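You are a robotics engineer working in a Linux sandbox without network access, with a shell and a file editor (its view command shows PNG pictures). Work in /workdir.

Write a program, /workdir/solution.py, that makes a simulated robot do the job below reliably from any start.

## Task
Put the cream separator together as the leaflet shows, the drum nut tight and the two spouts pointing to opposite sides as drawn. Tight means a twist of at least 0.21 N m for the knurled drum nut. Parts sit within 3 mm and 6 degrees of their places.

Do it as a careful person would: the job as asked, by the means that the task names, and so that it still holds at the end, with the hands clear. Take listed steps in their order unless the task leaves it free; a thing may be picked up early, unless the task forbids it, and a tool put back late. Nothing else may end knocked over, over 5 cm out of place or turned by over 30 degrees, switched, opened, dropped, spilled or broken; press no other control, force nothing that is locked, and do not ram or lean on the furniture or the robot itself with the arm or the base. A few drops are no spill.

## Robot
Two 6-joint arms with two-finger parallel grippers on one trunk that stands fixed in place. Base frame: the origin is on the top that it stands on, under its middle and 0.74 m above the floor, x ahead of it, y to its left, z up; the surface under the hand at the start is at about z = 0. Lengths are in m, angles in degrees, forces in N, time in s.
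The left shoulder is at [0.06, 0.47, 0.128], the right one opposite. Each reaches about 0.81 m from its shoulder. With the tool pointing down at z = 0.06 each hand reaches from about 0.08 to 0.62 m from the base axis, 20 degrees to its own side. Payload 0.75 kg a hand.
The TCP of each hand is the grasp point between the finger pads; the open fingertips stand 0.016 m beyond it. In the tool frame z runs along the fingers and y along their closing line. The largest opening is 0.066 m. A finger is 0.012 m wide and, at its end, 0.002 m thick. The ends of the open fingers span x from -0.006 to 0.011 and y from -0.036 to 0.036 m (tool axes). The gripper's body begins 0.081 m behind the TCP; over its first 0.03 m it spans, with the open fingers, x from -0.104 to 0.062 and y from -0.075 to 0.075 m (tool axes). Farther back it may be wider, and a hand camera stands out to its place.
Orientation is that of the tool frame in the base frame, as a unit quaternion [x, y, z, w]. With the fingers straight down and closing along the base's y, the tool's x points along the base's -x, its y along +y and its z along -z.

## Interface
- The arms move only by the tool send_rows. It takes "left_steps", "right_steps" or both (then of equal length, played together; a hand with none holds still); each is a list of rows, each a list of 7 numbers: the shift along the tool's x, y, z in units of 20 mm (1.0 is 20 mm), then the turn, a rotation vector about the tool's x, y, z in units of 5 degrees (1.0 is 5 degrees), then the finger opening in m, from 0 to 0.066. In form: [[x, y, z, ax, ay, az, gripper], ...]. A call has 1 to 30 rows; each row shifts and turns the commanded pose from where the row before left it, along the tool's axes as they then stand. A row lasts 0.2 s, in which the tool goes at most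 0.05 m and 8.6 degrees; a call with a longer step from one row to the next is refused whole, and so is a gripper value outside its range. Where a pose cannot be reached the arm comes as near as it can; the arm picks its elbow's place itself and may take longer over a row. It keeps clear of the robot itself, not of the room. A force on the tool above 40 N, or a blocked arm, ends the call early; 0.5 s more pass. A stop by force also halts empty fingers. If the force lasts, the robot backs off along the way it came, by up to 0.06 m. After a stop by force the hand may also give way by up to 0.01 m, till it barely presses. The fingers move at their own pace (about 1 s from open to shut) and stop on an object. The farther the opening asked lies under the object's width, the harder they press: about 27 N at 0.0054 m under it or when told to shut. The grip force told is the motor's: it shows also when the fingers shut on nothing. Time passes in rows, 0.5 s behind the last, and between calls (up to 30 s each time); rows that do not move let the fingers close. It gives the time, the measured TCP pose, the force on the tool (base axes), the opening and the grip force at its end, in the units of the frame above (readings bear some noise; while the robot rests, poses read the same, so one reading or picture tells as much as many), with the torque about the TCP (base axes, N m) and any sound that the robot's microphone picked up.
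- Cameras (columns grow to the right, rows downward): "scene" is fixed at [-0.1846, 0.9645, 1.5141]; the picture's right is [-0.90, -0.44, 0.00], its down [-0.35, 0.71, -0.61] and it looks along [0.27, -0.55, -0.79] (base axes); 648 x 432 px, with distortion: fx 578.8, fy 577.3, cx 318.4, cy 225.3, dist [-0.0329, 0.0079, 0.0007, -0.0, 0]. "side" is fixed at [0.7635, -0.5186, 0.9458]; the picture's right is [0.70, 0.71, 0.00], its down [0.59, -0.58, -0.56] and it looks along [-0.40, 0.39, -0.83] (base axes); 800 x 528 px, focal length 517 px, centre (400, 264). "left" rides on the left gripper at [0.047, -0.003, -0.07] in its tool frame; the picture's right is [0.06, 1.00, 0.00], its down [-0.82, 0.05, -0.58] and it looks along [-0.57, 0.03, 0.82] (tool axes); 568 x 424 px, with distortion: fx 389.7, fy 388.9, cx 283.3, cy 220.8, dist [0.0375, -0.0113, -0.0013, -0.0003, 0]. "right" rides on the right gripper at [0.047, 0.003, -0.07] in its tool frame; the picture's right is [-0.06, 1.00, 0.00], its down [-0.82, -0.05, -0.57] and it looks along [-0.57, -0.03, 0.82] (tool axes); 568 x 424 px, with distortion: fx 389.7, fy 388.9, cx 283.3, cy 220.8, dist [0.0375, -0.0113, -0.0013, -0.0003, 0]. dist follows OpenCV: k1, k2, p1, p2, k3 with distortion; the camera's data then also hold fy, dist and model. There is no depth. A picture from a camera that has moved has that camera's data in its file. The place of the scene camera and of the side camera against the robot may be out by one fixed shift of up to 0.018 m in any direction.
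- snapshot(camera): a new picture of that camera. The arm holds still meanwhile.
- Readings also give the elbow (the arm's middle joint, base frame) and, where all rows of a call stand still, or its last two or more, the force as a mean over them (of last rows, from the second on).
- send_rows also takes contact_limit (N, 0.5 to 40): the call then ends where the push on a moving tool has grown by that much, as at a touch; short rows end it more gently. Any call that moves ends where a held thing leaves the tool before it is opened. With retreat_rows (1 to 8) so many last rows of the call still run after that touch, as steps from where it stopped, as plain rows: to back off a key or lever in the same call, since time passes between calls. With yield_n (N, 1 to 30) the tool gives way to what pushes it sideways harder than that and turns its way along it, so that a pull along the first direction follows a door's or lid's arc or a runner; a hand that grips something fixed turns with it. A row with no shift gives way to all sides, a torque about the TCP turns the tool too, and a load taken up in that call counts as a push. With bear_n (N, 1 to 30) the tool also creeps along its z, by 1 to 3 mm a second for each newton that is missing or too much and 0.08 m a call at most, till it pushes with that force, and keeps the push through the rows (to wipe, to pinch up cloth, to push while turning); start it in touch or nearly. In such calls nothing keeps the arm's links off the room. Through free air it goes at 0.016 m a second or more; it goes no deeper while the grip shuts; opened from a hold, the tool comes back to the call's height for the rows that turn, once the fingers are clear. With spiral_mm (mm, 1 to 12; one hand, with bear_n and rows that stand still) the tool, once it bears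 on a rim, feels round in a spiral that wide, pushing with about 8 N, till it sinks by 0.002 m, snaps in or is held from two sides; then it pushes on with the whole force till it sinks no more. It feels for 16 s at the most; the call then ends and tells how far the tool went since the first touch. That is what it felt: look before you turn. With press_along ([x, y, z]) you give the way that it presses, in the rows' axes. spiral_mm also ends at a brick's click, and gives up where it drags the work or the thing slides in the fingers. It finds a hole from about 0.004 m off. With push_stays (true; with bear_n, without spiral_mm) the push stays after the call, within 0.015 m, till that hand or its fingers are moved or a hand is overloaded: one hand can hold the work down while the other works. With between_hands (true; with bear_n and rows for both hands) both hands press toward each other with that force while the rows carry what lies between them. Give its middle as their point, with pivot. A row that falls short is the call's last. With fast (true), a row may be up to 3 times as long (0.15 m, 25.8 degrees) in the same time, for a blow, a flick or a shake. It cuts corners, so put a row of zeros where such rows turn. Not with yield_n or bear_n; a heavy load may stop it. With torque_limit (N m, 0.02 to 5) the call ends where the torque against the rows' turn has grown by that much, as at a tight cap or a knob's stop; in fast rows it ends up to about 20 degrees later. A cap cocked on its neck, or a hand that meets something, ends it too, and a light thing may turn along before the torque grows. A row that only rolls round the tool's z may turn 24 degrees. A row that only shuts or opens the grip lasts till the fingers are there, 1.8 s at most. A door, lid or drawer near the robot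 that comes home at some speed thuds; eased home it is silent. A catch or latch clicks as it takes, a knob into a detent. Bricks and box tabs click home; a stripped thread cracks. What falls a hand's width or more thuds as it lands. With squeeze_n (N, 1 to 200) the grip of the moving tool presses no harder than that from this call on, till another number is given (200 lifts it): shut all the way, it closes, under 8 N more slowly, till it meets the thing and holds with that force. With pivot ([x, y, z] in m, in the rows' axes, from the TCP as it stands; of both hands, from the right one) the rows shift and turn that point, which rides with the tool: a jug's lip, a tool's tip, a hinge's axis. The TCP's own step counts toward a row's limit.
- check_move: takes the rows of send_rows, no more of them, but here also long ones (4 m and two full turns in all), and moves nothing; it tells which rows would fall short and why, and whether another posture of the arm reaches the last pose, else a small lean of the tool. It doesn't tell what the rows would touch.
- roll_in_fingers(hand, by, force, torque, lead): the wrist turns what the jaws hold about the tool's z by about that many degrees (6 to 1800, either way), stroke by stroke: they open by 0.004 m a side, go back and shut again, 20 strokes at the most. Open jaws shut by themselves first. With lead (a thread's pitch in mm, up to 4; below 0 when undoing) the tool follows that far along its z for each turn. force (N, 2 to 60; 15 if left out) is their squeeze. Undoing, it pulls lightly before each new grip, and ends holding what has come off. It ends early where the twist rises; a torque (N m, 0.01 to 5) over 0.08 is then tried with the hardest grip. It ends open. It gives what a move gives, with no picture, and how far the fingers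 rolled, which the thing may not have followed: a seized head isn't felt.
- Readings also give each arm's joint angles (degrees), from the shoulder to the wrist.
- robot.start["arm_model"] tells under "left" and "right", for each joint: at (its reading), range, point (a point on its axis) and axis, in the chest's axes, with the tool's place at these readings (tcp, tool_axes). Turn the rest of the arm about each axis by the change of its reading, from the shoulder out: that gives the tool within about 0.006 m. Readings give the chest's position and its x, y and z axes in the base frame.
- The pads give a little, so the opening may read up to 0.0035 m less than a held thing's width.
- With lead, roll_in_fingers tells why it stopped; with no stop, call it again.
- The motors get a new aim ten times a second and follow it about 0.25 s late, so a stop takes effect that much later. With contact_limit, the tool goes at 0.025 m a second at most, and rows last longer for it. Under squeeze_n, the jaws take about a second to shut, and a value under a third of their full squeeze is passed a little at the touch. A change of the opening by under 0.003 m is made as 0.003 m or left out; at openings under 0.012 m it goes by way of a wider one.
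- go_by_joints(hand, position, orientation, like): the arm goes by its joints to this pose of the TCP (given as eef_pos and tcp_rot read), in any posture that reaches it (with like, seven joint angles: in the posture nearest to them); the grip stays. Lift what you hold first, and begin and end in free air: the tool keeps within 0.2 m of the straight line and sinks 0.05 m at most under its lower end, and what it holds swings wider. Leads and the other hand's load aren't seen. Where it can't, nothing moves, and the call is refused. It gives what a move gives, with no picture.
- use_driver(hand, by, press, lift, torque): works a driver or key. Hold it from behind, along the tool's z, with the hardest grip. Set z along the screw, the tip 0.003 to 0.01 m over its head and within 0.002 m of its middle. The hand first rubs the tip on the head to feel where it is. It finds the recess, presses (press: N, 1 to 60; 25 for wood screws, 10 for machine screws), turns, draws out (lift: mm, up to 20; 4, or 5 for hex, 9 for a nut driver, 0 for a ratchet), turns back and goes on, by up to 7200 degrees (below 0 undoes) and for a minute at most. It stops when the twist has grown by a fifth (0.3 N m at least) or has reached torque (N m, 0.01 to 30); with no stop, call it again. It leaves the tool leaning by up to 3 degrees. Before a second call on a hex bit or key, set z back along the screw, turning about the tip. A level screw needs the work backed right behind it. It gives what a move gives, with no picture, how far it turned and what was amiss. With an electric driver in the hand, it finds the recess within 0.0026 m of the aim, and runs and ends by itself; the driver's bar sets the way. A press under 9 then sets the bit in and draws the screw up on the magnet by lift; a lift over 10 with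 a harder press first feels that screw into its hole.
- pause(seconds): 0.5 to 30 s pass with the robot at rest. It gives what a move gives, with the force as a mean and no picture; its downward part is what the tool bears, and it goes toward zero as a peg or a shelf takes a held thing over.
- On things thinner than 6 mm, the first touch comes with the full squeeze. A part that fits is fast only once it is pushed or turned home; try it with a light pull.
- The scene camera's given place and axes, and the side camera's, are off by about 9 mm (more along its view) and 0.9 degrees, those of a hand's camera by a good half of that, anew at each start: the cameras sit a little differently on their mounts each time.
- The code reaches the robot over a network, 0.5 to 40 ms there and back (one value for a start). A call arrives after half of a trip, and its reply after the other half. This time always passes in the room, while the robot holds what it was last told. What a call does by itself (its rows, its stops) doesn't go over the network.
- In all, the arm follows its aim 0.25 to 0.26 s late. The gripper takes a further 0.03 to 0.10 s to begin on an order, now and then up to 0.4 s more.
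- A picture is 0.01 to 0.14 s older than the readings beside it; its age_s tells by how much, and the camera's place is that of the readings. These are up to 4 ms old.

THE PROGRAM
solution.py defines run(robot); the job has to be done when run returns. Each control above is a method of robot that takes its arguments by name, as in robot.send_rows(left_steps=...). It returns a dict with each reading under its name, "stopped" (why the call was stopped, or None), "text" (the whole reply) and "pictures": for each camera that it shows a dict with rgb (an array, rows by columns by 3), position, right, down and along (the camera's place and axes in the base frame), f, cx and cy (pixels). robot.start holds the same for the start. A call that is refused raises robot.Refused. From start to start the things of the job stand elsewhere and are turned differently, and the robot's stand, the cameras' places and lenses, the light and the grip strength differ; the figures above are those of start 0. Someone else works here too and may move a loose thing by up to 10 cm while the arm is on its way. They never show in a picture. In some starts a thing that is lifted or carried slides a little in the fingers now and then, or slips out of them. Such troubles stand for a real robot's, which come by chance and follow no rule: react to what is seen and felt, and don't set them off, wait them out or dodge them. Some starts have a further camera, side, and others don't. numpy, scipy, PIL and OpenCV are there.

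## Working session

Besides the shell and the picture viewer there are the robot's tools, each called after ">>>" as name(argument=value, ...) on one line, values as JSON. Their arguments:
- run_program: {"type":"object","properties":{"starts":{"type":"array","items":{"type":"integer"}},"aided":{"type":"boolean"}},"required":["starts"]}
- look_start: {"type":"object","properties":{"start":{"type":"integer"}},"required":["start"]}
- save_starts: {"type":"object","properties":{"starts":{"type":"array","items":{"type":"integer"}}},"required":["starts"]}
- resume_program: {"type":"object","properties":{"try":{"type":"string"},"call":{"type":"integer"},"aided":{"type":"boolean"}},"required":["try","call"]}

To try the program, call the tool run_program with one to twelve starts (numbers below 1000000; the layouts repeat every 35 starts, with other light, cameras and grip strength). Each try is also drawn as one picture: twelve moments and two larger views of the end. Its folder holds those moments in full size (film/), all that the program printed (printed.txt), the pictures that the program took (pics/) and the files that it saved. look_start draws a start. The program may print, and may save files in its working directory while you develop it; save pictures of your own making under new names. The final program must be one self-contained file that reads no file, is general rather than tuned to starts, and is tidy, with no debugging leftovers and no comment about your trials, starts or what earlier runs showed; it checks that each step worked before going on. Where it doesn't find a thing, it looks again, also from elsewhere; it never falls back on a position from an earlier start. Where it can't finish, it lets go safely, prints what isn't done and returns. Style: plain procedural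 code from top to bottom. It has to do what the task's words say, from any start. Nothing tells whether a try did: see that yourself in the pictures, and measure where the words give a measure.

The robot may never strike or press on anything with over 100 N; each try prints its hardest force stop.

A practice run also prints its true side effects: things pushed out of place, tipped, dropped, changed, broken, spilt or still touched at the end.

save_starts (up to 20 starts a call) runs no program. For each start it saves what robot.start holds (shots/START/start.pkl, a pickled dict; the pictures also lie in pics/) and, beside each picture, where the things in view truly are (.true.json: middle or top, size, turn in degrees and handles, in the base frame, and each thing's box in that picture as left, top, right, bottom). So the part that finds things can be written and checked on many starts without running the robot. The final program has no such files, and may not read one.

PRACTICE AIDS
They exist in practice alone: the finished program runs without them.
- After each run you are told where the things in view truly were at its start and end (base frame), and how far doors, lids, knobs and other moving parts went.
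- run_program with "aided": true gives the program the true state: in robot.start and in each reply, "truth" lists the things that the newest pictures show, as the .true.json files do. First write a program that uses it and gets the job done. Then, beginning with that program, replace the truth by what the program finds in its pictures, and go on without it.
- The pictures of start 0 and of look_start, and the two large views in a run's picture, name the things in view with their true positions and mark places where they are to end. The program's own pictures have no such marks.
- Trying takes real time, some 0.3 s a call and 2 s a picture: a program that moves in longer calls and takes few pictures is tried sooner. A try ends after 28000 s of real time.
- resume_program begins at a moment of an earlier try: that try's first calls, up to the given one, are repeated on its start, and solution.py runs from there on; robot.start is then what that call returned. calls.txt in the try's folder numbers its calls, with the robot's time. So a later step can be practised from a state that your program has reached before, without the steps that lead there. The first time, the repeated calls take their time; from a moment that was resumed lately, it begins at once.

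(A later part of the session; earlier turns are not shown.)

>>> run_program(starts=[3,4,5,6,7,8,9,10])

```text
start 3: the program ran to its end; ended at 664 s after 341 calls; force stops 0; side effects: wj disc8 is still touched; picture: runs/019_start3/film.png
truly, at the start (base frame, m): drum bottom middle [0.4, 0.128, 0.05], turned -123.0 degrees; drum seal middle [0.287, 0.095, 0.018], turned -121.0 degrees; milk distributor middle [0.155, 0.056, 0.027], turned 83.0 degrees; cone disc middle [0.285, 0.487, 0.028], turned -109.0 degrees; cone disc middle [0.26, 0.411, 0.028], turned -109.0 degrees; cone disc middle [0.234, 0.335, 0.028], turned -109.0 degrees; cone disc middle [0.361, 0.461, 0.028], turned -109.0 degrees; cone disc middle [0.335, 0.385, 0.028], turned -109.0 degrees; cone disc middle [0.31, 0.309, 0.028], turned -109.0 degrees; cone disc middle [0.437, 0.436, 0.028], turned -109.0 degrees; cone disc middle [0.411, 0.36, 0.028], turned -109.0 degrees; brass top disc middle [0.386, 0.284, 0.032], turned -109.0 degrees; drum hood middle [0.523, -0.014, 0.031], turned -104.0 degrees; skim milk spout middle [0.185, -0.189, 0.034], turned -176.0 degrees; cream spout middle [0.384, -0.186, 0.027], turned 92.0 degrees; float chamber middle [0.34, -0.34, 0.019], turned 93.0 degrees
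truly, at the end (base frame, m): drum bottom middle [0.41, 0.03, 0.117], turned -90.0 degrees; drum seal middle [0.41, 0.03, 0.09], turned -75.0 degrees; milk distributor middle [0.41, 0.03, 0.118], turned 107.0 degrees; cone disc middle [0.41, 0.029, 0.109], turned -156.0 degrees; cone disc middle [0.41, 0.03, 0.106], turned -175.0 degrees; cone disc middle [0.41, 0.03, 0.102], turned -95.0 degrees; cone disc middle [0.41, 0.029, 0.12], turned -142.0 degrees; cone disc middle [0.41, 0.03, 0.116], turned -173.0 degrees; cone disc middle [0.41, 0.03, 0.113], turned -102.0 degrees; cone disc middle [0.41, 0.03, 0.138], turned -142.0 degrees; cone disc middle [0.41, 0.03, 0.123], turned -99.0 degrees; brass top disc middle [0.411, 0.03, 0.207], turned -126.0 degrees; drum hood middle [0.523, -0.014, 0.031], turned -104.0 degrees; skim milk spout middle [0.185, -0.189, 0.034], turned -176.0 degrees; cream spout middle [0.384, -0.186, 0.027], turned 92.0 degrees; float chamber middle [0.34, -0.34, 0.019], turned 93.0 degrees
calls 341 t 664.0 cpu 53 steps 11

start 4: the program ran to its end; ended at 701 s after 349 calls; force stops 0; side effects: wj disc8 is still touched; picture: runs/019_start4/film.png
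truly, at the start (base frame, m): drum bottom middle [0.133, -0.048, 0.05], turned 146.0 degrees; drum seal middle [0.363, 0.035, 0.018], turned -80.0 degrees; milk distributor middle [0.263, -0.022, 0.027], turned -148.0 degrees; cone disc middle [0.255, 0.384, 0.028], turned -110.0 degrees; cone disc middle [0.228, 0.309, 0.028], turned -110.0 degrees; cone disc middle [0.201, 0.234, 0.028], turned -110.0 degrees; cone disc middle [0.331, 0.357, 0.028], turned -110.0 degrees; cone disc middle [0.304, 0.282, 0.028], turned -110.0 degrees; cone disc middle [0.276, 0.207, 0.028], turned -110.0 degrees; cone disc middle [0.406, 0.33, 0.028], turned -110.0 degrees; cone disc middle [0.379, 0.255, 0.028], turned -110.0 degrees; brass top disc middle [0.352, 0.18, 0.032], turned -110.0 degrees; drum hood middle [0.498, 0.033, 0.031], turned -91.0 degrees; skim milk spout middle [0.163, -0.216, 0.034], turned -11.0 degrees; cream spout middle [0.46, -0.314, 0.027], turned -92.0 degrees; float chamber middle [0.225, -0.366, 0.019], turned 174.0 degrees
truly, at the end (base frame, m): drum bottom middle [0.41, -0.07, 0.117], turned 90.0 degrees; drum seal middle [0.41, -0.07, 0.09], turned -103.0 degrees; milk distributor middle [0.41, -0.071, 0.118], turned -158.0 degrees; cone disc middle [0.41, -0.07, 0.109], turned -109.0 degrees; cone disc middle [0.41, -0.071, 0.106], turned -154.0 degrees; cone disc middle [0.41, -0.071, 0.102], turned 180.0 degrees; cone disc middle [0.41, -0.071, 0.12], turned -65.0 degrees; cone disc middle [0.41, -0.07, 0.116], turned -171.0 degrees; cone disc middle [0.41, -0.071, 0.113], turned 132.0 degrees; cone disc middle [0.41, -0.07, 0.127], turned -79.0 degrees; cone disc middle [0.41, -0.07, 0.123], turned -80.0 degrees; brass top disc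 middle [0.413, -0.075, 0.198], turned -160.0 degrees; drum hood middle [0.498, 0.033, 0.031], turned -91.0 degrees; skim milk spout middle [0.163, -0.216, 0.034], turned -11.0 degrees; cream spout middle [0.46, -0.314, 0.027], turned -92.0 degrees; float chamber middle [0.225, -0.366, 0.019], turned 174.0 degrees
calls 349 t 700.9 cpu 55 steps 11

start 5: the program ran to its end; ended at 158 s after 74 calls; force stops 0; side effects: wj drum is still touched; picture: runs/019_start5/film.png
truly, at the start (base frame, m): drum bottom middle [0.237, 0.256, 0.05], turned -135.0 degrees; drum seal middle [0.262, -0.077, 0.018], turned -106.0 degrees; milk distributor middle [0.334, 0.027, 0.027], turned 85.0 degrees; cone disc middle [0.36, 0.33, 0.028], turned -90.0 degrees; cone disc middle [0.36, 0.25, 0.028], turned -90.0 degrees; cone disc middle [0.359, 0.17, 0.028], turned -90.0 degrees; cone disc middle [0.44, 0.33, 0.028], turned -90.0 degrees; cone disc middle [0.44, 0.25, 0.028], turned -90.0 degrees; cone disc middle [0.439, 0.17, 0.028], turned -90.0 degrees; cone disc middle [0.52, 0.329, 0.028], turned -90.0 degrees; cone disc middle [0.52, 0.249, 0.028], turned -90.0 degrees; brass top disc middle [0.519, 0.169, 0.032], turned -90.0 degrees; drum hood middle [0.499, -0.019, 0.031], turned -86.0 degrees; skim milk spout middle [0.246, -0.264, 0.034], turned -33.0 degrees; cream spout middle [0.456, -0.29, 0.027], turned -94.0 degrees; float chamber middle [0.244, -0.527, 0.019], turned 161.0 degrees
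truly, at the end (base frame, m): drum bottom middle [0.401, -0.07, 0.153], turned -91.0 degrees; drum seal middle [0.262, -0.077, 0.018], turned -106.0 degrees; milk distributor middle [0.334, 0.027, 0.027], turned 85.0 degrees; cone disc middle [0.36, 0.33, 0.028], turned -90.0 degrees; cone disc middle [0.36, 0.25, 0.028], turned -90.0 degrees; cone disc middle [0.359, 0.17, 0.028], turned -90.0 degrees; cone disc middle [0.44, 0.33, 0.028], turned -90.0 degrees; cone disc middle [0.44, 0.25, 0.028], turned -90.0 degrees; cone disc middle [0.439, 0.17, 0.028], turned -90.0 degrees; cone disc middle [0.52, 0.329, 0.028], turned -90.0 degrees; cone disc middle [0.52, 0.249, 0.028], turned -90.0 degrees; brass top disc middle [0.519, 0.169, 0.032], turned -90.0 degrees; drum hood middle [0.499, -0.019, 0.031], turned -86.0 degrees; skim milk spout middle [0.246, -0.264, 0.034], turned -33.0 degrees; cream spout middle [0.456, -0.29, 0.027], turned -94.0 degrees; float chamber middle [0.244, -0.527, 0.019], turned 161.0 degrees
calls 74 t 158.0 cpu 24 steps 0

start 6: the program ran to its end; ended at 119 s after 65 calls; force stops 0; side effects: none; picture: runs/019_start6/film.png
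truly, at the start (base frame, m): drum bottom middle [0.501, -0.032, 0.05], turned 131.0 degrees; drum seal middle [0.295, -0.086, 0.018], turned -60.0 degrees; milk distributor middle [0.137, -0.095, 0.027], turned 55.0 degrees; cone disc middle [0.284, 0.333, 0.028], turned -92.0 degrees; cone disc middle [0.281, 0.253, 0.028], turned -92.0 degrees; cone disc middle [0.278, 0.173, 0.028], turned -92.0 degrees; cone disc middle [0.364, 0.33, 0.028], turned -92.0 degrees; cone disc middle [0.361, 0.25, 0.028], turned -92.0 degrees; cone disc middle [0.358, 0.17, 0.028], turned -92.0 degrees; cone disc middle [0.444, 0.327, 0.028], turned -92.0 degrees; cone disc middle [0.441, 0.248, 0.028], turned -92.0 degrees; brass top disc middle [0.438, 0.168, 0.032], turned -92.0 degrees; drum hood middle [0.515, 0.074, 0.031], turned 22.0 degrees; skim milk spout middle [0.166, -0.235, 0.034], turned -3.0 degrees; cream spout middle [0.364, -0.294, 0.027], turned 88.0 degrees; float chamber middle [0.269, -0.489, 0.019], turned 51.0 degrees
truly, at the end (base frame, m): drum bottom middle [0.501, -0.032, 0.05], turned 131.0 degrees; drum seal middle [0.295, -0.086, 0.018], turned -60.0 degrees; milk distributor middle [0.137, -0.095, 0.027], turned 55.0 degrees; cone disc middle [0.284, 0.333, 0.028], turned -92.0 degrees; cone disc middle [0.281, 0.253, 0.028], turned -92.0 degrees; cone disc middle [0.278, 0.173, 0.028], turned -92.0 degrees; cone disc middle [0.364, 0.33, 0.028], turned -92.0 degrees; cone disc middle [0.361, 0.25, 0.028], turned -92.0 degrees; cone disc middle [0.358, 0.17, 0.028], turned -92.0 degrees; cone disc middle [0.444, 0.327, 0.028], turned -92.0 degrees; cone disc middle [0.441, 0.248, 0.028], turned -92.0 degrees; brass top disc middle [0.438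, 0.168, 0.032], turned -92.0 degrees; drum hood middle [0.515, 0.074, 0.031], turned 22.0 degrees; skim milk spout middle [0.166, -0.235, 0.034], turned -3.0 degrees; cream spout middle [0.364, -0.294, 0.027], turned 88.0 degrees; float chamber middle [0.269, -0.489, 0.019], turned 51.0 degrees
calls 65 t 118.8 cpu 23 steps 0

start 7: the program ran to its end; ended at 684 s after 344 calls; force stops 0; side effects: wj disc8 is still touched; picture: runs/019_start7/film.png
truly, at the start (base frame, m): drum bottom middle [0.262, 0.094, 0.05], turned 35.0 degrees; drum seal middle [0.26, -0.052, 0.018], turned -106.0 degrees; milk distributor middle [0.196, 0.193, 0.027], turned 14.0 degrees; cone disc middle [0.373, 0.367, 0.028], turned -86.0 degrees; cone disc middle [0.379, 0.287, 0.028], turned -86.0 degrees; cone disc middle [0.384, 0.207, 0.028], turned -86.0 degrees; cone disc middle [0.453, 0.372, 0.028], turned -86.0 degrees; cone disc middle [0.459, 0.292, 0.028], turned -86.0 degrees; cone disc middle [0.464, 0.213, 0.028], turned -86.0 degrees; cone disc middle [0.533, 0.378, 0.028], turned -86.0 degrees; cone disc middle [0.538, 0.298, 0.028], turned -86.0 degrees; brass top disc middle [0.544, 0.218, 0.032], turned -86.0 degrees; drum hood middle [0.359, 0.025, 0.031], turned -179.0 degrees; skim milk spout middle [0.244, -0.255, 0.034], turned 108.0 degrees; cream spout middle [0.415, -0.287, 0.027], turned -73.0 degrees; float chamber middle [0.335, -0.506, 0.019], turned 6.0 degrees
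truly, at the end (base frame, m): drum bottom middle [0.41, -0.071, 0.117], turned 0.0 degrees; drum seal middle [0.41, -0.071, 0.09], turned -144.0 degrees; milk distributor middle [0.411, -0.071, 0.118], turned 0.0 degrees; cone disc middle [0.411, -0.071, 0.102], turned -90.0 degrees; cone disc middle [0.411, -0.071, 0.106], turned -139.0 degrees; cone disc middle [0.411, -0.071, 0.109], turned -144.0 degrees; cone disc middle [0.411, -0.071, 0.113], turned -67.0 degrees; cone disc middle [0.411, -0.071, 0.116], turned -67.0 degrees; cone disc middle [0.41, -0.071, 0.12], turned -128.0 degrees; cone disc middle [0.41, -0.071, 0.123], turned -67.0 degrees; cone disc middle [0.411, -0.071, 0.127], turned -43.0 degrees; brass top disc middle [0.412, -0.072, 0.204], turned -135.0 degrees; drum hood middle [0.359, 0.025, 0.031], turned -179.0 degrees; skim milk spout middle [0.244, -0.255, 0.034], turned 108.0 degrees; cream spout middle [0.415, -0.287, 0.027], turned -73.0 degrees; float chamber middle [0.335, -0.506, 0.019], turned 6.0 degrees
calls 344 t 683.7 cpu 52 steps 11

start 8: the program ran to its end; ended at 433 s after 211 calls; force stops 0; side effects: wj tap is still touched; picture: runs/019_start8/film.png
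truly, at the start (base frame, m): drum bottom middle [0.114, -0.087, 0.05], turned 54.0 degrees; drum seal middle [0.281, -0.114, 0.018], turned -117.0 degrees; milk distributor middle [0.42, 0.065, 0.027], turned 11.0 degrees; cone disc middle [0.382, 0.36, 0.028], turned -98.0 degrees; cone disc middle [0.371, 0.281, 0.028], turned -98.0 degrees; cone disc middle [0.36, 0.202, 0.028], turned -98.0 degrees; cone disc middle [0.461, 0.349, 0.028], turned -98.0 degrees; cone disc middle [0.45, 0.27, 0.028], turned -98.0 degrees; cone disc middle [0.439, 0.191, 0.028], turned -98.0 degrees; cone disc middle [0.54, 0.339, 0.028], turned -98.0 degrees; cone disc middle [0.529, 0.259, 0.028], turned -98.0 degrees; brass top disc middle [0.518, 0.18, 0.032], turned -98.0 degrees; drum hood middle [0.512, -0.082, 0.031], turned -173.0 degrees; skim milk spout middle [0.32, -0.273, 0.034], turned -90.0 degrees; cream spout middle [0.451, -0.266, 0.027], turned -97.0 degrees; float chamber middle [0.421, -0.5, 0.019], turned 113.0 degrees
truly, at the end (base frame, m): drum bottom middle [0.114, -0.087, 0.05], turned 54.0 degrees; drum seal middle [0.281, -0.114, 0.018], turned -117.0 degrees; milk distributor middle [0.42, 0.065, 0.027], turned 11.0 degrees; cone disc middle [0.382, 0.36, 0.028], turned -98.0 degrees; cone disc middle [0.371, 0.281, 0.028], turned -98.0 degrees; cone disc middle [0.36, 0.202, 0.028], turned -98.0 degrees; cone disc middle [0.461, 0.349, 0.028], turned -98.0 degrees; cone disc middle [0.45, 0.27, 0.028], turned -98.0 degrees; cone disc middle [0.439, 0.191, 0.028], turned -98.0 degrees; cone disc middle [0.54, 0.339, 0.028], turned -98.0 degrees; cone disc middle [0.529, 0.259, 0.028], turned -98.0 degrees; brass top disc middle [0.518, 0.18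, 0.032], turned -98.0 degrees; drum hood middle [0.512, -0.082, 0.031], turned -173.0 degrees; skim milk spout middle [0.412, -0.037, 0.099], turned 89.0 degrees; cream spout middle [0.41, -0.103, 0.151], turned -91.0 degrees; float chamber middle [0.41, -0.069, 0.19], turned 177.0 degrees
calls 211 t 433.4 cpu 39 steps 5

start 9: the program ran to its end; ended at 499 s after 225 calls; force stops 0; side effects: wj tap is still touched; picture: runs/019_start9/film.png
truly, at the start (base frame, m): drum bottom middle [0.203, -0.142, 0.05], turned -4.0 degrees; drum seal middle [0.304, -0.051, 0.018], turned -106.0 degrees; milk distributor middle [0.129, 0.152, 0.027], turned 1.0 degrees; cone disc middle [0.329, 0.282, 0.028], turned -76.0 degrees; cone disc middle [0.349, 0.204, 0.028], turned -76.0 degrees; cone disc middle [0.368, 0.127, 0.028], turned -76.0 degrees; cone disc middle [0.406, 0.302, 0.028], turned -76.0 degrees; cone disc middle [0.426, 0.224, 0.028], turned -76.0 degrees; cone disc middle [0.446, 0.147, 0.028], turned -76.0 degrees; cone disc middle [0.484, 0.321, 0.028], turned -76.0 degrees; cone disc middle [0.504, 0.244, 0.028], turned -76.0 degrees; brass top disc middle [0.523, 0.166, 0.032], turned -76.0 degrees; drum hood middle [0.506, -0.007, 0.031], turned 130.0 degrees; skim milk spout middle [0.327, -0.244, 0.034], turned -89.0 degrees; cream spout middle [0.455, -0.268, 0.027], turned -90.0 degrees; float chamber middle [0.289, -0.474, 0.019], turned -130.0 degrees
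truly, at the end (base frame, m): drum bottom middle [0.203, -0.142, 0.05], turned -4.0 degrees; drum seal middle [0.304, -0.051, 0.018], turned -106.0 degrees; milk distributor middle [0.129, 0.152, 0.027], turned 1.0 degrees; cone disc middle [0.329, 0.282, 0.028], turned -76.0 degrees; cone disc middle [0.349, 0.204, 0.028], turned -76.0 degrees; cone disc middle [0.368, 0.127, 0.028], turned -76.0 degrees; cone disc middle [0.406, 0.302, 0.028], turned -76.0 degrees; cone disc middle [0.426, 0.224, 0.028], turned -76.0 degrees; cone disc middle [0.446, 0.147, 0.028], turned -76.0 degrees; cone disc middle [0.484, 0.321, 0.028], turned -76.0 degrees; cone disc middle [0.504, 0.244, 0.028], turned -76.0 degrees; brass top disc middle [0.523, 0.166, 0.032], turned -76.0 degrees; drum hood middle [0.506, -0.007, 0.031], turned 130.0 degrees; skim milk spout middle [0.412, -0.037, 0.099], turned 89.0 degrees; cream spout middle [0.379, -0.069, 0.152], turned 179.0 degrees; float chamber middle [0.411, -0.068, 0.19], turned -45.0 degrees
calls 225 t 499.2 cpu 39 steps 5

start 10: the program ran to its end; ended at 380 s after 186 calls; force stops 0; side effects: wj tap is still touched; picture: runs/019_start10/film.png
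truly, at the start (base frame, m): drum bottom middle [0.509, -0.021, 0.05], turned -19.0 degrees; drum seal middle [0.211, -0.075, 0.018], turned -90.0 degrees; milk distributor middle [0.471, 0.079, 0.027], turned 17.0 degrees; cone disc middle [0.332, 0.326, 0.028], turned -89.0 degrees; cone disc middle [0.333, 0.246, 0.028], turned -89.0 degrees; cone disc middle [0.334, 0.166, 0.028], turned -89.0 degrees; cone disc middle [0.412, 0.327, 0.028], turned -89.0 degrees; cone disc middle [0.413, 0.247, 0.028], turned -89.0 degrees; cone disc middle [0.414, 0.167, 0.028], turned -89.0 degrees; cone disc middle [0.492, 0.328, 0.028], turned -89.0 degrees; cone disc middle [0.493, 0.248, 0.028], turned -89.0 degrees; brass top disc middle [0.494, 0.168, 0.032], turned -89.0 degrees; drum hood middle [0.221, 0.197, 0.031], turned 114.0 degrees; skim milk spout middle [0.223, -0.331, 0.034], turned -90.0 degrees; cream spout middle [0.351, -0.226, 0.027], turned -96.0 degrees; float chamber middle [0.4, -0.587, 0.019], turned 34.0 degrees
truly, at the end (base frame, m): drum bottom middle [0.509, -0.021, 0.05], turned -19.0 degrees; drum seal middle [0.211, -0.075, 0.018], turned -90.0 degrees; milk distributor middle [0.471, 0.079, 0.027], turned 17.0 degrees; cone disc middle [0.332, 0.326, 0.028], turned -89.0 degrees; cone disc middle [0.333, 0.246, 0.028], turned -89.0 degrees; cone disc middle [0.334, 0.166, 0.028], turned -89.0 degrees; cone disc middle [0.412, 0.327, 0.028], turned -89.0 degrees; cone disc middle [0.413, 0.247, 0.028], turned -89.0 degrees; cone disc middle [0.414, 0.167, 0.028], turned -89.0 degrees; cone disc middle [0.492, 0.328, 0.028], turned -89.0 degrees; cone disc middle [0.493, 0.248, 0.028], turned -89.0 degrees; brass top disc middle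 [0.494, 0.168, 0.032], turned -89.0 degrees; drum hood middle [0.221, 0.197, 0.031], turned 114.0 degrees; skim milk spout middle [0.411, -0.037, 0.099], turned 90.0 degrees; cream spout middle [0.417, -0.101, 0.151], turned -79.0 degrees; float chamber middle [0.411, -0.068, 0.19], turned 99.0 degrees
calls 186 t 380.1 cpu 37 steps 5
```

```bash
cd /workdir/runs; awk 'NR%4==0' /tmp/mem.txt | head -60; for s in 3 4 5 6 7 8 9 10; do echo $s $(grep CHECKPOINT 019_start$s/notes.txt | sed -n '1p;$p' | tr '\n' '|'); done
```

```text
20:52:23 1130 1.71 1.33 0.77 3/169 6222
20:56:23 1088 0.63 1.17 0.86 1/163 6257
21:00:23 989 0.22 0.69 0.74 1/158 6291
21:04:23 997 0.19 0.38 0.59 2/156 6315
21:08:23 1002 0.09 0.20 0.46 2/156 6340
21:12:24 897 0.13 0.17 0.38 2/152 6364
21:16:24 896 0.02 0.09 0.30 1/153 6400
21:20:24 790 0.02 0.05 0.23 1/145 6433
21:24:24 782 0.00 0.01 0.16 2/145 6457
21:28:24 674 0.00 0.01 0.12 1/142 6493
21:32:24 664 0.04 0.02 0.09 2/141 6517
21:36:24 654 0.00 0.00 0.07 2/139 6541
21:40:24 652 0.00 0.01 0.05 2/139 6565
21:44:24 654 0.03 0.02 0.04 2/139 6589
21:48:24 650 0.04 0.05 0.05 2/139 6613
21:52:24 650 0.02 0.05 0.04 2/139 6637
21:56:24 548 0.06 0.03 0.02 2/136 6672
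22:00:24 451 0.07 0.03 0.01 2/131 6697
22:04:24 389 0.17 0.06 0.01 2/128 6871
22:08:24 314 0.03 0.04 0.00 2/126 6897
22:12:24 289 0.01 0.02 0.00 2/125 6921
3 49 97 CHECKPOINT survey cpu 21 20:55:11 MB 273|341 664 CHECKPOINT end cpu 53 22:00:20 MB 273|
4 44 85 CHECKPOINT survey cpu 22 20:54:51 MB 265|349 701 CHECKPOINT end cpu 55 22:02:46 MB 265|
5 49 94 CHECKPOINT survey cpu 21 20:54:31 MB 277|74 158 CHECKPOINT end cpu 24 20:57:16 MB 277|
6 45 91 CHECKPOINT survey cpu 20 20:55:01 MB 270|65 119 CHECKPOINT end cpu 23 20:56:05 MB 270|
7 45 86 CHECKPOINT survey cpu 20 20:54:17 MB 262|344 684 CHECKPOINT end cpu 52 21:54:05 MB 262|
8 45 88 CHECKPOINT survey cpu 20 20:54:50 MB 265|211 433 CHECKPOINT end cpu 39 21:17:20 MB 265|
9 43 82 CHECKPOINT survey cpu 19 20:54:11 MB 264|225 499 CHECKPOINT end cpu 39 21:27:00 MB 264|
10 43 89 CHECKPOINT survey cpu 20 20:54:25 MB 260|186 380 CHECKPOINT end cpu 37 21:12:19 MB 260|
```

```bash
cd /workdir/runs; grep -vE ' view |CHECKP|^ |SURVEY' 019_start7/notes.txt | cut -c1-190
```

```text
45 86   yaw base True 0.0 -> -0.64
45 86   yaw cream spout True 0.0 -> -73.59
45 86   yaw seal True 0.0 -> -16.09
45 86   yaw skim spout True 0.0 -> 106.79
45 86 PLAN bottom [265.  90.   0.] ('right', 'tilt', 21, 'pick', 75, 'place', 48, 'cost', 1.4) cpu 0.26
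52 102   settle 0 first [0.38 0.29 0.79] end [0.38 0.29 0.79] [-0.06  0.07 -0.04]
53 103   fingers (0, 200) width 13.0 force 25.9
56 108   held right q 0.79 share 0.78 change [-2.55  0.13 -2.07] [-0.07 -0.38  0.03] fit-hold [-0.18  0.48 -0.34] lean [-0.08 -0.27] w 13.0
58 112   held left q 0.72 share 1.00 change [0.21 0.12 0.1 ] [-0.08 -0.04 -0.06] fit-hold [0.35 0.4  0.11] lean [-0.07 -0.32] w 13.0
58 112   yaw bottom True -26.61 -> 11.32
61 122   settle 1 first [-0.76 -0.65 -1.33] end [-0.11  0.15 -0.94] [-0.03 -0.04 -0.02]
62 123   state lower [16.   6.6] [ 0.1  -0.02  9.01] yaw -0.52 lean [-0.16  0.12] F [0.7, 1.2, 2.0] M [-0.13, 0.15, -0.02] w 13.0
63 124   state lower [9.4 7. ] [-0.12  0.18  2.43] yaw -0.6 lean [-0.1   0.04] F [1.2, 1.7, 2.4] M [-0.12, 0.1, -0.01] w 13.0
64 126   state lower [2.4 3.9] [0.17 0.43 0.02] yaw -0.47 lean [-0.24  0.04] F [0.3, 0.3, 9.9] M [-0.2, 0.21, -0.07] w 13.0
65 126   fingers (28,) width 28.0 force 0.0
68 131 SEAT bottom True 67 [-0.13  0.18 66.89] lean [ 0.09 -0.06] mate [0. 0.]
68 131 PLAN seal [262. -56.  16.] ('left', 'tilt', 49, 'pick', -16, 'place', -47, 'cost', 12.3) cpu 0.96
78 151   settle 2 first [1.2  1.04 0.58] end [-0.02 -0.77  0.59] [-0.25 -0.1   0.15]
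79 153   fingers (0, 8) width 3.2 force 8.5
82 159   held left q 0.96 share 0.33 change [-3.46 -0.5  -3.13] [-5.96 -0.25  6.32] fit-hold [ 1.01  0.32 -0.09] lean [-6.21 -5.6 ] w 3.2
86 170   settle 3 first [-0.4  -0.82  0.14] end [-0.19  0.46 -1.77] [ 0.31 -0.22 -0.29]
87 171   fingers (9.7,) width 10.3 force 0.0
90 175 SEAT seal True 88 [-0.07 -0.06 87.75] lean [ 0.17 -0.04] mate [-0.1   0.14]
90 175 PLAN distributor [199. 192.   0.] ('right', 'tilt', 35, 'pick', 75, 'place', 48, 'cost', 7.3) cpu 0.41
98 190   reply send_rows stopped in row 2 (right hand): the force on the tool changed by as much as was asked; the commanded pose now lies on the row's line, as far along as the tool got
98 190 MISHAP the fingers came down on the distributor
99 192 PLAN distributor [199. 192.   0.] ('right', 'tilt', 35, 'pick', 75, 'place', 48, 'cost', 6.8) cpu 0.31
106 200   settle 1 first [ 0.4  -0.27 -2.18] end [-0.8  -0.07 -0.81] [ 0.08  0.17 -0.21]
107 202   fingers (0, 20) width 19.2 force 17.4
110 208   held right q 0.78 share 0.72 change [-2.45  0.3  -1.15] [-0.22 -1.01  0.22] fit-hold [-0.26  0.08 -0.17] lean [-0.36 -0.84] w 19.2
113 214   settle 2 first [ 0.46  0.47 -1.55] end [0.41 0.44 0.87] [ 0.04 -0.12  0.04]
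114 216   state lower [79.   8.4] [ 0.16  0.66 70.58] yaw -26.51 lean [-0.12 -0.09] F [1.2, 0.8, 3.7] M [-0.14, 0.17, -0.01] w 19.2
115 217   state lower [70.6  5.6] [-0.57 -0.18 64.29] yaw -26.51 lean [-0.02  0.01] F [0.6, 0.5, 2.9] M [-0.09, 0.17, 0.03] w 19.2
116 219   state lower [65.   5.8] [-0.29  0.   59.07] yaw -26.5 lean [-0.04 -0.01] F [2.2, 1.5, 4.7] M [-0.12, 0.1, -0.01] w 19.2
117 222   state lower [59.3 53.1] [-0.52  0.36  6.87] yaw -25.99 lean [-0.21 -0.03] F [1.6, 1.9, 3.9] M [-0.18, 0.02, 0.0] w 19.2
118 223   state lower [6.2 8.4] [0.38 0.72 0.16] yaw -26.61 lean [-0.29 -0.37] F [1.4, -0.6, 7.4] M [-0.14, 0.19, -0.01] w 19.2
119 224   fingers (34.2,) width 34.3 force 0.1
122 228 SEAT distributor True 91 [-0.26  0.53 91.21] lean [-0.22 -0.23] mate [-0.12  0.25]
122 228 PLAN disc [379. 364.  21.] ('left', 'tilt', 35, 'pick', -60, 'place', -57, 'cost', 6.4) cpu 0.18
131 246   settle 1 first [ 1.05  1.93 -0.8 ] end [-0.12  0.17  0.03] [ 0.07  0.18 -0.06]
132 248   fingers (0, 14) width 50.0 force 12.7
135 254   held left q 0.78 share 0.87 change [-1.64 -1.2   0.7 ] [-0.3   6.6   0.27] fit-hold [ 0.85  1.59 -0.48] lean [ 3.35 -5.91] w 50.0
137 256   held left q 0.76 share 0.86 change [ 2.52  0.54 -1.88] [0.09 0.4  0.16] fit-hold [ 0.68  1.17 -0.01] lean [ 1.07 -0.14] w 50.0
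142 267   settle 4 first [2.98 1.43 1.75] end [ 0.2   0.66 -0.43] [-0.21  0.04 -0.16]
143 268   state lower [40.   7.1] [ 0.67 -0.02 35.83] yaw 2.67 lean [-0.12  0.5 ] F [1.4, -1.2, 6.0] M [0.2, 0.16, 0.01] w 50.0
144 270   state press {'rows': 5, 'bear_n': 2} [ 0.59  0.06 35.4 ] yaw 2.66 lean [-0.11  0.46] F [-2.7, 3.3, 3.8] M [-0.08, -0.01, -0.02] w 50.0
145 289   state press {'rows': 2, 'bear_n': 5, 'spiral_mm': 3} [ 0.8  -2.68  4.79] yaw 2.72 lean [-1.32  1.17] F [7.0, -8.5, 11.7] M [0.05, -0.12, -0.08] w 49.5
146 291   fingers (65,) width 65.5 force 0.1
150 295 SEAT disc True 95.7 [ 0.57 -0.56 94.93] lean [-0.23  0.62] mate [-0.02  0.59]
150 295 PLAN disc [384. 283.  21.] ('left', 'tilt', 35, 'pick', 0, 'place', -57, 'cost', 6.1) cpu 0.19
157 307   settle 2 first [-1.18  1.69 -0.93] end [-0.5   0.2   0.14] [ 0.29 -0.09 -0.1 ]
158 309   fingers (0, 14) width 50.3 force 11.7
161 315   held left q 0.78 share 0.88 change [-0.73 -0.45 -0.22] [-0.2   0.07  0.22] fit-hold [ 0.63  0.92 -0.31] lean [-0.45 -0.22] w 50.3
164 322   settle 2 first [ 1.44 -1.25  0.49] end [0.27 0.39 1.33] [-0.31 -0.01  0.18]
165 324   state lower [37.4  8.8] [ 1.19 -1.43 32.51] yaw -57.01 lean [-0.25  0.84] F [1.3, -3.9, 6.7] M [0.18, 0.09, 0.01] w 50.0
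166 325   state press {'rows': 5, 'bear_n': 2} [ 1.09 -1.52 32.32] yaw -57.02 lean [-0.24  0.84] F [-2.2, 1.6, 4.9] M [-0.07, -0.02, -0.01] w 50.0
167 330   reply send_rows stopped in row 2 (left hand): it sank and bears again, or is held from two sides; the commanded pose is now the measured one
167 330   state press {'rows': 2, 'bear_n': 5, 'spiral_mm': 3} [-0.17  0.4   5.82] yaw -57.07 lean [-0.35  1.03] F [0.7, -1.3, -0.2] M [0.08, 0.01, -0.02] w 49.8
168 331   fingers (65,) width 64.8 force 0.2
172 335 SEAT disc True 98.3 [ 0.    0.48 98.9 ] lean [0.08 0.37] mate [0.07 0.5 ]
172 335 PLAN disc [388. 203.  21.] ('left', 'tilt', 35, 'pick', 0, 'place', -57, 'cost', 6.0) cpu 0.2
178 345   settle 1 first [-0.62  0.42 -1.28] end [-0.47 -0.53 -0.09] [ 0.18 -0.11 -0.07]
179 347   fingers (0, 14) width 50.3 force 11.9
182 353   held left q 0.77 share 0.88 change [-0.94 -0.52 -1.4 ] [-0.07  0.1   0.06] fit-hold [ 0.83  1.14 -0.1 ] lean [ 0.11 -0.23] w 50.3
185 360   settle 2 first [ 1.63 -0.25  2.79] end [0.25 0.33 1.17] [-0.19 -0.07  0.09]
186 362   state lower [34.8  8.7] [ 0.21  0.27 27.45] yaw -57.15 lean [-0.03  0.21] F [0.7, -1.8, 3.5] M [0.2, 0.15, 0.0] w 50.3
187 363   state lower [26.1  6.6] [ 0.35  0.17 20.74] yaw -57.14 lean [-0.06  0.26] F [0.9, -2.3, 2.5] M [0.21, 0.17, 0.02] w 50.3
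188 365   state lower [19.5  6.4] [ 0.23  0.29 14.04] yaw -57.14 lean [-0.02  0.21] F [-0.3, -0.2, 2.0] M [0.18, 0.19, 0.01] w 50.3
189 366   state lower [13.1  4.5] [0.17 0.63 9.11] yaw -57.12 lean [-0.01  0.2 ] F [1.6, -2.1, 3.6] M [0.18, 0.17, 0.01] w 50.3
190 367   fingers (65,) width 65.3 force 0.1
193 370 SEAT disc True 100.9 [  0.44   0.23 101.9 ] lean [-0.09  0.38] mate [0.2  0.45]
193 370 PLAN disc [460. 368.  21.] ('left', 'tilt', 35, 'pick', -75, 'place', -57, 'cost', 6.3) cpu 0.22
199 382   settle 1 first [-1.56  0.94 -1.08] end [-0.38 -0.33  0.29] [0.06 0.07 0.11]
200 383   fingers (0, 14) width 49.5 force 12.9
203 390   held left q 0.78 share 0.87 change [-0.66  0.05  0.29] [ 0.27  0.35 -0.05] fit-hold [0.33 0.36 0.58] lean [0.56 0.05] w 49.5
205 396   settle 1 first [ 1.15 -0.77 -2.41] end [ 0.12 -0.27  0.28] [ 0.08 -0.06 -0.03]
206 397   state lower [32.2  7.8] [ 0.48  0.06 25.44] yaw 17.68 lean [ 0.03 -0.23] F [-0.5, -0.5, 3.0] M [0.18, 0.08, -0.01] w 49.5
207 398   state lower [24.4  7.2] [ 0.39 -0.28 14.31] yaw 17.69 lean [ 0.07 -0.18] F [1.4, -3.0, 2.6] M [0.2, 0.08, 0.04] w 49.5
208 400   state lower [17.2  4.8] [ 0.9  -0.46 12.76] yaw 17.7 lean [-0.09  0.03] F [1.3, -2.0, 2.5] M [0.18, 0.17, -0.01] w 49.5
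209 401   fingers (65,) width 65.5 force 0.2
212 404 SEAT disc True 103.5 [  1.2    0.12 104.73] lean [-0.45  0.43] mate [0.29 0.42]
212 404 PLAN disc [464. 287.  21.] ('left', 'tilt', 35, 'pick', -75, 'place', -57, 'cost', 6.8) cpu 0.26
217 413   settle 0 first [ 0.76  0.08 -0.4 ] end [ 0.76  0.08 -0.4 ] [ 0.13 -0.05  0.16]
218 414   fingers (0, 14) width 49.5 force 12.3
221 421   held left q 0.77 share 0.88 change [0.68 0.5  3.8 ] [-0.58  6.3   0.56] fit-hold [0.15 0.33 0.43] lean [ 2.56 -5.5 ] w 49.5
223 422   held left q 0.83 share 0.88 change [-0.38 -0.17 -0.15] [ 0.05 -0.03  0.04] fit-hold [0.27 0.03 0.18] lean [0.16 0.13] w 49.5
225 428   settle 1 first [-0.67 -0.18  0.44] end [-0.39  0.04  1.56] [-0.02  0.11 -0.08]
226 429   state lower [29.6  9.1] [ 0.19  0.16 21.46] yaw 17.68 lean [0.1  0.07] F [0.5, 0.0, 2.3] M [0.19, 0.12, 0.04] w 49.5
227 430   state lower [20.5  5.9] [ 0.27 -0.07 15.16] yaw 17.67 lean [0.03 0.12] F [0.5, -2.3, 2.9] M [0.17, 0.15, 0.0] w 49.5
228 432   state lower [14.7  5.7] [0.28 0.49 9.63] yaw 17.68 lean [0.05 0.04] F [1.5, -1.6, 2.7] M [0.19, 0.16, 0.01] w 49.5
229 433   fingers (65,) width 65.5 force 0.0
232 436 SEAT disc True 106.1 [  0.15   0.77 109.08] lean [ 0.25 -0.1 ] mate [0.39 0.38]
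232 436 PLAN disc [469. 207.  21.] ('left', 'tilt', 35, 'pick', -15, 'place', -57, 'cost', 6.8) cpu 0.26
239 449   settle 2 first [-0.62  0.7  -1.6 ] end [-0.27 -0.22  0.18] [-0.17  0.04  0.11]
240 450   fingers (0, 14) width 50.0 force 12.0
243 456   held left q 0.78 share 0.88 change [-0.42  0.11 -0.84] [-0.34 -0.08  0.15] fit-hold [0.49 0.01 0.2 ] lean [-0.42 -0.17] w 50.0
248 467   settle 4 first [3.25 0.2  0.87] end [0.43 0.35 0.2 ] [-0.25 -0.04  0.1 ]
249 469   state lower [27.   7.7] [ 0.4   0.16 20.19] yaw -42.2 lean [-0.01  0.18] F [0.5, -2.1, 3.2] M [0.22, 0.13, -0.01] w 50.0
250 470   state lower [19.3  7.2] [ 0.45  0.25 13.07] yaw -42.18 lean [-0.02  0.19] F [0.9, -1.9, 3.7] M [0.2, 0.11, 0.02] w 50.0
251 472   state lower [12.1  3.6] [0.33 0.43 8.31] yaw -42.18 lean [0.   0.14] F [1.1, -2.3, 2.3] M [0.21, 0.13, 0.04] w 50.0
252 473   fingers (65,) width 65.0 force 0.1
255 478 SEAT disc True 108.7 [  1.33   0.67 112.04] lean [-0.98  0.51] mate [0.45 0.4 ]
255 478 PLAN disc [540. 372.  21.] ('left', 'tilt', 35, 'pick', -75, 'place', -57, 'cost', 6.6) cpu 0.27
262 491   settle 2 first [-0.97 -1.21  0.03] end [-0.63  0.11  0.01] [-0.23  0.05 -0.03]
263 493   fingers (0, 14) width 49.5 force 12.6
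266 500   held left q 0.82 share 0.87 change [-1.19  0.34  0.05] [0.  0.3 0.2] fit-hold [ 0.34 -0.13  0.86] lean [-0.03 -0.38] w 49.5
269 507   settle 2 first [0.82 0.75 1.39] end [-0.03 -0.43  0.08] [ 0.09 -0.17  0.08]
270 509   state lower [24.4  7.6] [ 0.23  0.33 16.78] yaw 17.37 lean [ 0.07 -0.09] F [1.4, -1.9, 3.7] M [0.23, 0.12, 0.0] w 49.5
271 510   state lower [16.8  7.3] [ 0.34 -0.12 10.21] yaw 17.3 lean [-0.07  0.07] F [1.8, -3.5, 5.9] M [0.22, 0.1, 0.01] w 49.5
272 511   fingers (65,) width 64.5 force 0.0
275 515 SEAT disc True 111.3 [  0.78   0.12 114.73] lean [-0.09  0.7 ] mate [0.45 0.41]
275 515 PLAN disc [545. 291.  21.] ('left', 'tilt', 35, 'pick', -105, 'place', -57, 'cost', 6.6) cpu 0.27
280 525   settle 0 first [-0.39 -0.22 -0.39] end [-0.39 -0.22 -0.39] [-0.17  0.04  0.09]
281 526   fingers (0, 14) width 50.0 force 11.7
284 533   held left q 0.83 share 0.88 change [-0.52  1.27 -0.13] [-0.23  1.26  0.25] fit-hold [ 0.19 -0.49  1.48] lean [ 0.27 -1.28] w 50.0
286 538   settle 1 first [ 1.32 -0.6   1.07] end [ 0.09  0.06 -1.13] [ 0.01  0.03 -0.19]
287 540   state lower [21.8  6.4] [ 0.79  0.09 15.76] yaw 47.51 lean [-0.01  0.02] F [0.7, -1.3, 2.7] M [0.24, 0.11, 0.01] w 50.0
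288 541   state lower [15.4  6.3] [ 1.37 -0.28 11.39] yaw 47.54 lean [-0.18  0.27] F [1.6, -2.0, 3.0] M [0.2, 0.13, -0.05] w 50.0
289 542   fingers (65,) width 65.0 force 0.0
292 546 SEAT disc True 113.9 [  0.48  -0.01 118.36] lean [0.12 0.64] mate [0.48 0.41]
292 546 NOT SEATED, going on
292 546 PLAN top disc [548. 211.  21.] ('left', 'tilt', 35, 'pick', -15, 'place', -57, 'cost', 6.9) cpu 0.25
297 553   settle 0 first [-0.79 -0.05 -0.93] end [-0.79 -0.05 -0.93] [ 0.11  0.11 -0.02]
298 555   fingers (0, 20) width 26.5 force 17.7
301 560   held left q 0.82 share 0.67 change [ 0.65  0.01 -0.05] [ 0.07 -1.13 -0.11] fit-hold [ 0.58 -0.43  0.78] lean [-0.45  1.02] w 26.0
306 572   settle 4 first [0.57 0.2  3.43] end [0.12 0.38 1.15] [-0.2  -0.06  0.03]
307 574   state lower [19.5  8.6] [ 0.28  0.29 15.11] yaw -42.29 lean [-0.13  0.31] F [6.1, -12.3, 2.3] M [0.24, 0.15, 0.01] w 26.0
308 575   state press {'rows': 5, 'bear_n': 2} [0.09 0.4  6.01] yaw -42.32 lean [-0.2   0.42] F [6.9, -11.0, 2.3] M [0.18, 0.12, 0.06] w 26.0
309 577   state lower [6.  7.5] [ 0.79 -1.19  5.56] yaw -42.3 lean [-0.35  0.67] F [0.1, -1.4, 12.1] M [0.27, 0.22, 0.01] w 26.0
310 578   state press {'rows': 5, 'bear_n': 2} [ 0.16 -0.63  5.42] yaw -42.33 lean [-0.21  0.44] F [-3.8, 6.0, 3.3] M [0.03, 0.0, 0.01] w 26.0
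311 595   state press {'rows': 2, 'bear_n': 5, 'spiral_mm': 3} [ 1.52 -2.23  5.77] yaw -42.56 lean [-0.64  1.13] F [3.5, -6.9, 12.9] M [0.0, 0.12, -0.08] w 26.2
311 595 MISHAP the top disc does not go in
315 600   held left q 0.86 share 0.67 change [-3.02  0.27  0.97] [-0.14  1.83 -0.07] fit-hold [ 0.2   0.14 -0.16] lean [ 0.93 -1.89] w 26.0
317 602   held left q 0.87 share 0.67 change [ 0.    0.17 -0.17] [-0.06  0.04 -0.09] fit-hold [-0.13 -0.    0.08] lean [ 0.14 -0.09] w 26.0
319 605   held right q 0.50 share 1.00 change [-0.12 -0.05  0.69] [ 0.33 -0.61  0.86] fit-hold [-0.24 -0.64  0.76] lean [-0.45  0.34] w 26.0
324 617   settle 3 first [ 0.62 -0.29  3.21] end [-0.37 -0.25 -1.43] [-0.06  0.15  0.2 ]
325 619   state lower [19.5  6.1] [-0.19 -0.05 12.23] yaw -42.62 lean [-0.01 -0.05] F [-2.8, 3.7, 0.3] M [-0.08, -0.09, 0.02] w 26.0
326 620   state lower [13.4  6.7] [-0.36  0.15  6.28] yaw -42.65 lean [ 0.06 -0.18] F [1.5, -1.8, 4.5] M [0.2, 0.09, 0.05] w 26.0
327 622   state lower [6.7 7.8] [ 1.29 -2.28  6.24] yaw -42.63 lean [-0.44  0.65] F [2.5, -3.6, 12.6] M [0.27, 0.19, 0.04] w 26.0
328 623   state press {'rows': 5, 'bear_n': 2} [ 0.23 -0.69  6.05] yaw -42.63 lean [-0.12  0.13] F [-5.9, 6.7, 1.0] M [-0.24, -0.22, 0.0] w 26.0
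329 640   state press {'rows': 2, 'bear_n': 5, 'spiral_mm': 3} [ 1.29 -1.32  6.13] yaw -43.13 lean [-0.55  0.99] F [-1.5, 1.2, 11.1] M [0.24, 0.26, -0.06] w 26.0
329 640 MISHAP the top disc does not go in
333 646   held left q 0.84 share 0.68 change [-2.03  0.1   1.12] [0.08 1.39 0.02] fit-hold [0.26 0.05 0.07] lean [ 0.87 -0.99] w 26.0
335 649   held right q 0.53 share 1.00 change [ 0.09 -0.14  1.05] [-2.83 -0.53 -3.32] fit-hold [-0.09 -0.49  1.14] lean [ 0.3  -0.69] w 26.0
338 657   settle 1 first [-0.87  0.13  0.2 ] end [-0.51 -0.14  0.43] [ 0.08 -0.13  0.11]
339 659   state lower [19.5  7.9] [ 0.29 -0.62  9.85] yaw -42.12 lean [0.19 0.09] F [0.6, -1.3, 3.0] M [0.21, 0.12, 0.01] w 26.0
340 660   state lower [11.6  4.4] [-0.04 -0.33  5.9 ] yaw -42.17 lean [0.19 0.01] F [0.9, -1.9, 3.3] M [0.22, 0.11, 0.04] w 26.0
341 662   state lower [7.2 7.4] [ 1.74 -2.08  5.58] yaw -42.17 lean [-0.34  0.85] F [2.1, -3.6, 13.6] M [0.34, 0.17, -0.04] w 26.0
342 663   state press {'rows': 5, 'bear_n': 2} [ 0.79 -0.99  5.43] yaw -42.21 lean [-0.06  0.5 ] F [-4.9, 6.6, 1.5] M [-0.23, -0.17, 0.04] w 26.0
343 680   state press {'rows': 2, 'bear_n': 5, 'spiral_mm': 3} [ 0.34 -0.6   5.21] yaw -41.45 lean [-0.3   1.13] F [-3.9, 2.9, 6.6] M [-0.26, -0.06, 0.04] w 26.2
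343 680 MISHAP the top disc does not go in
```

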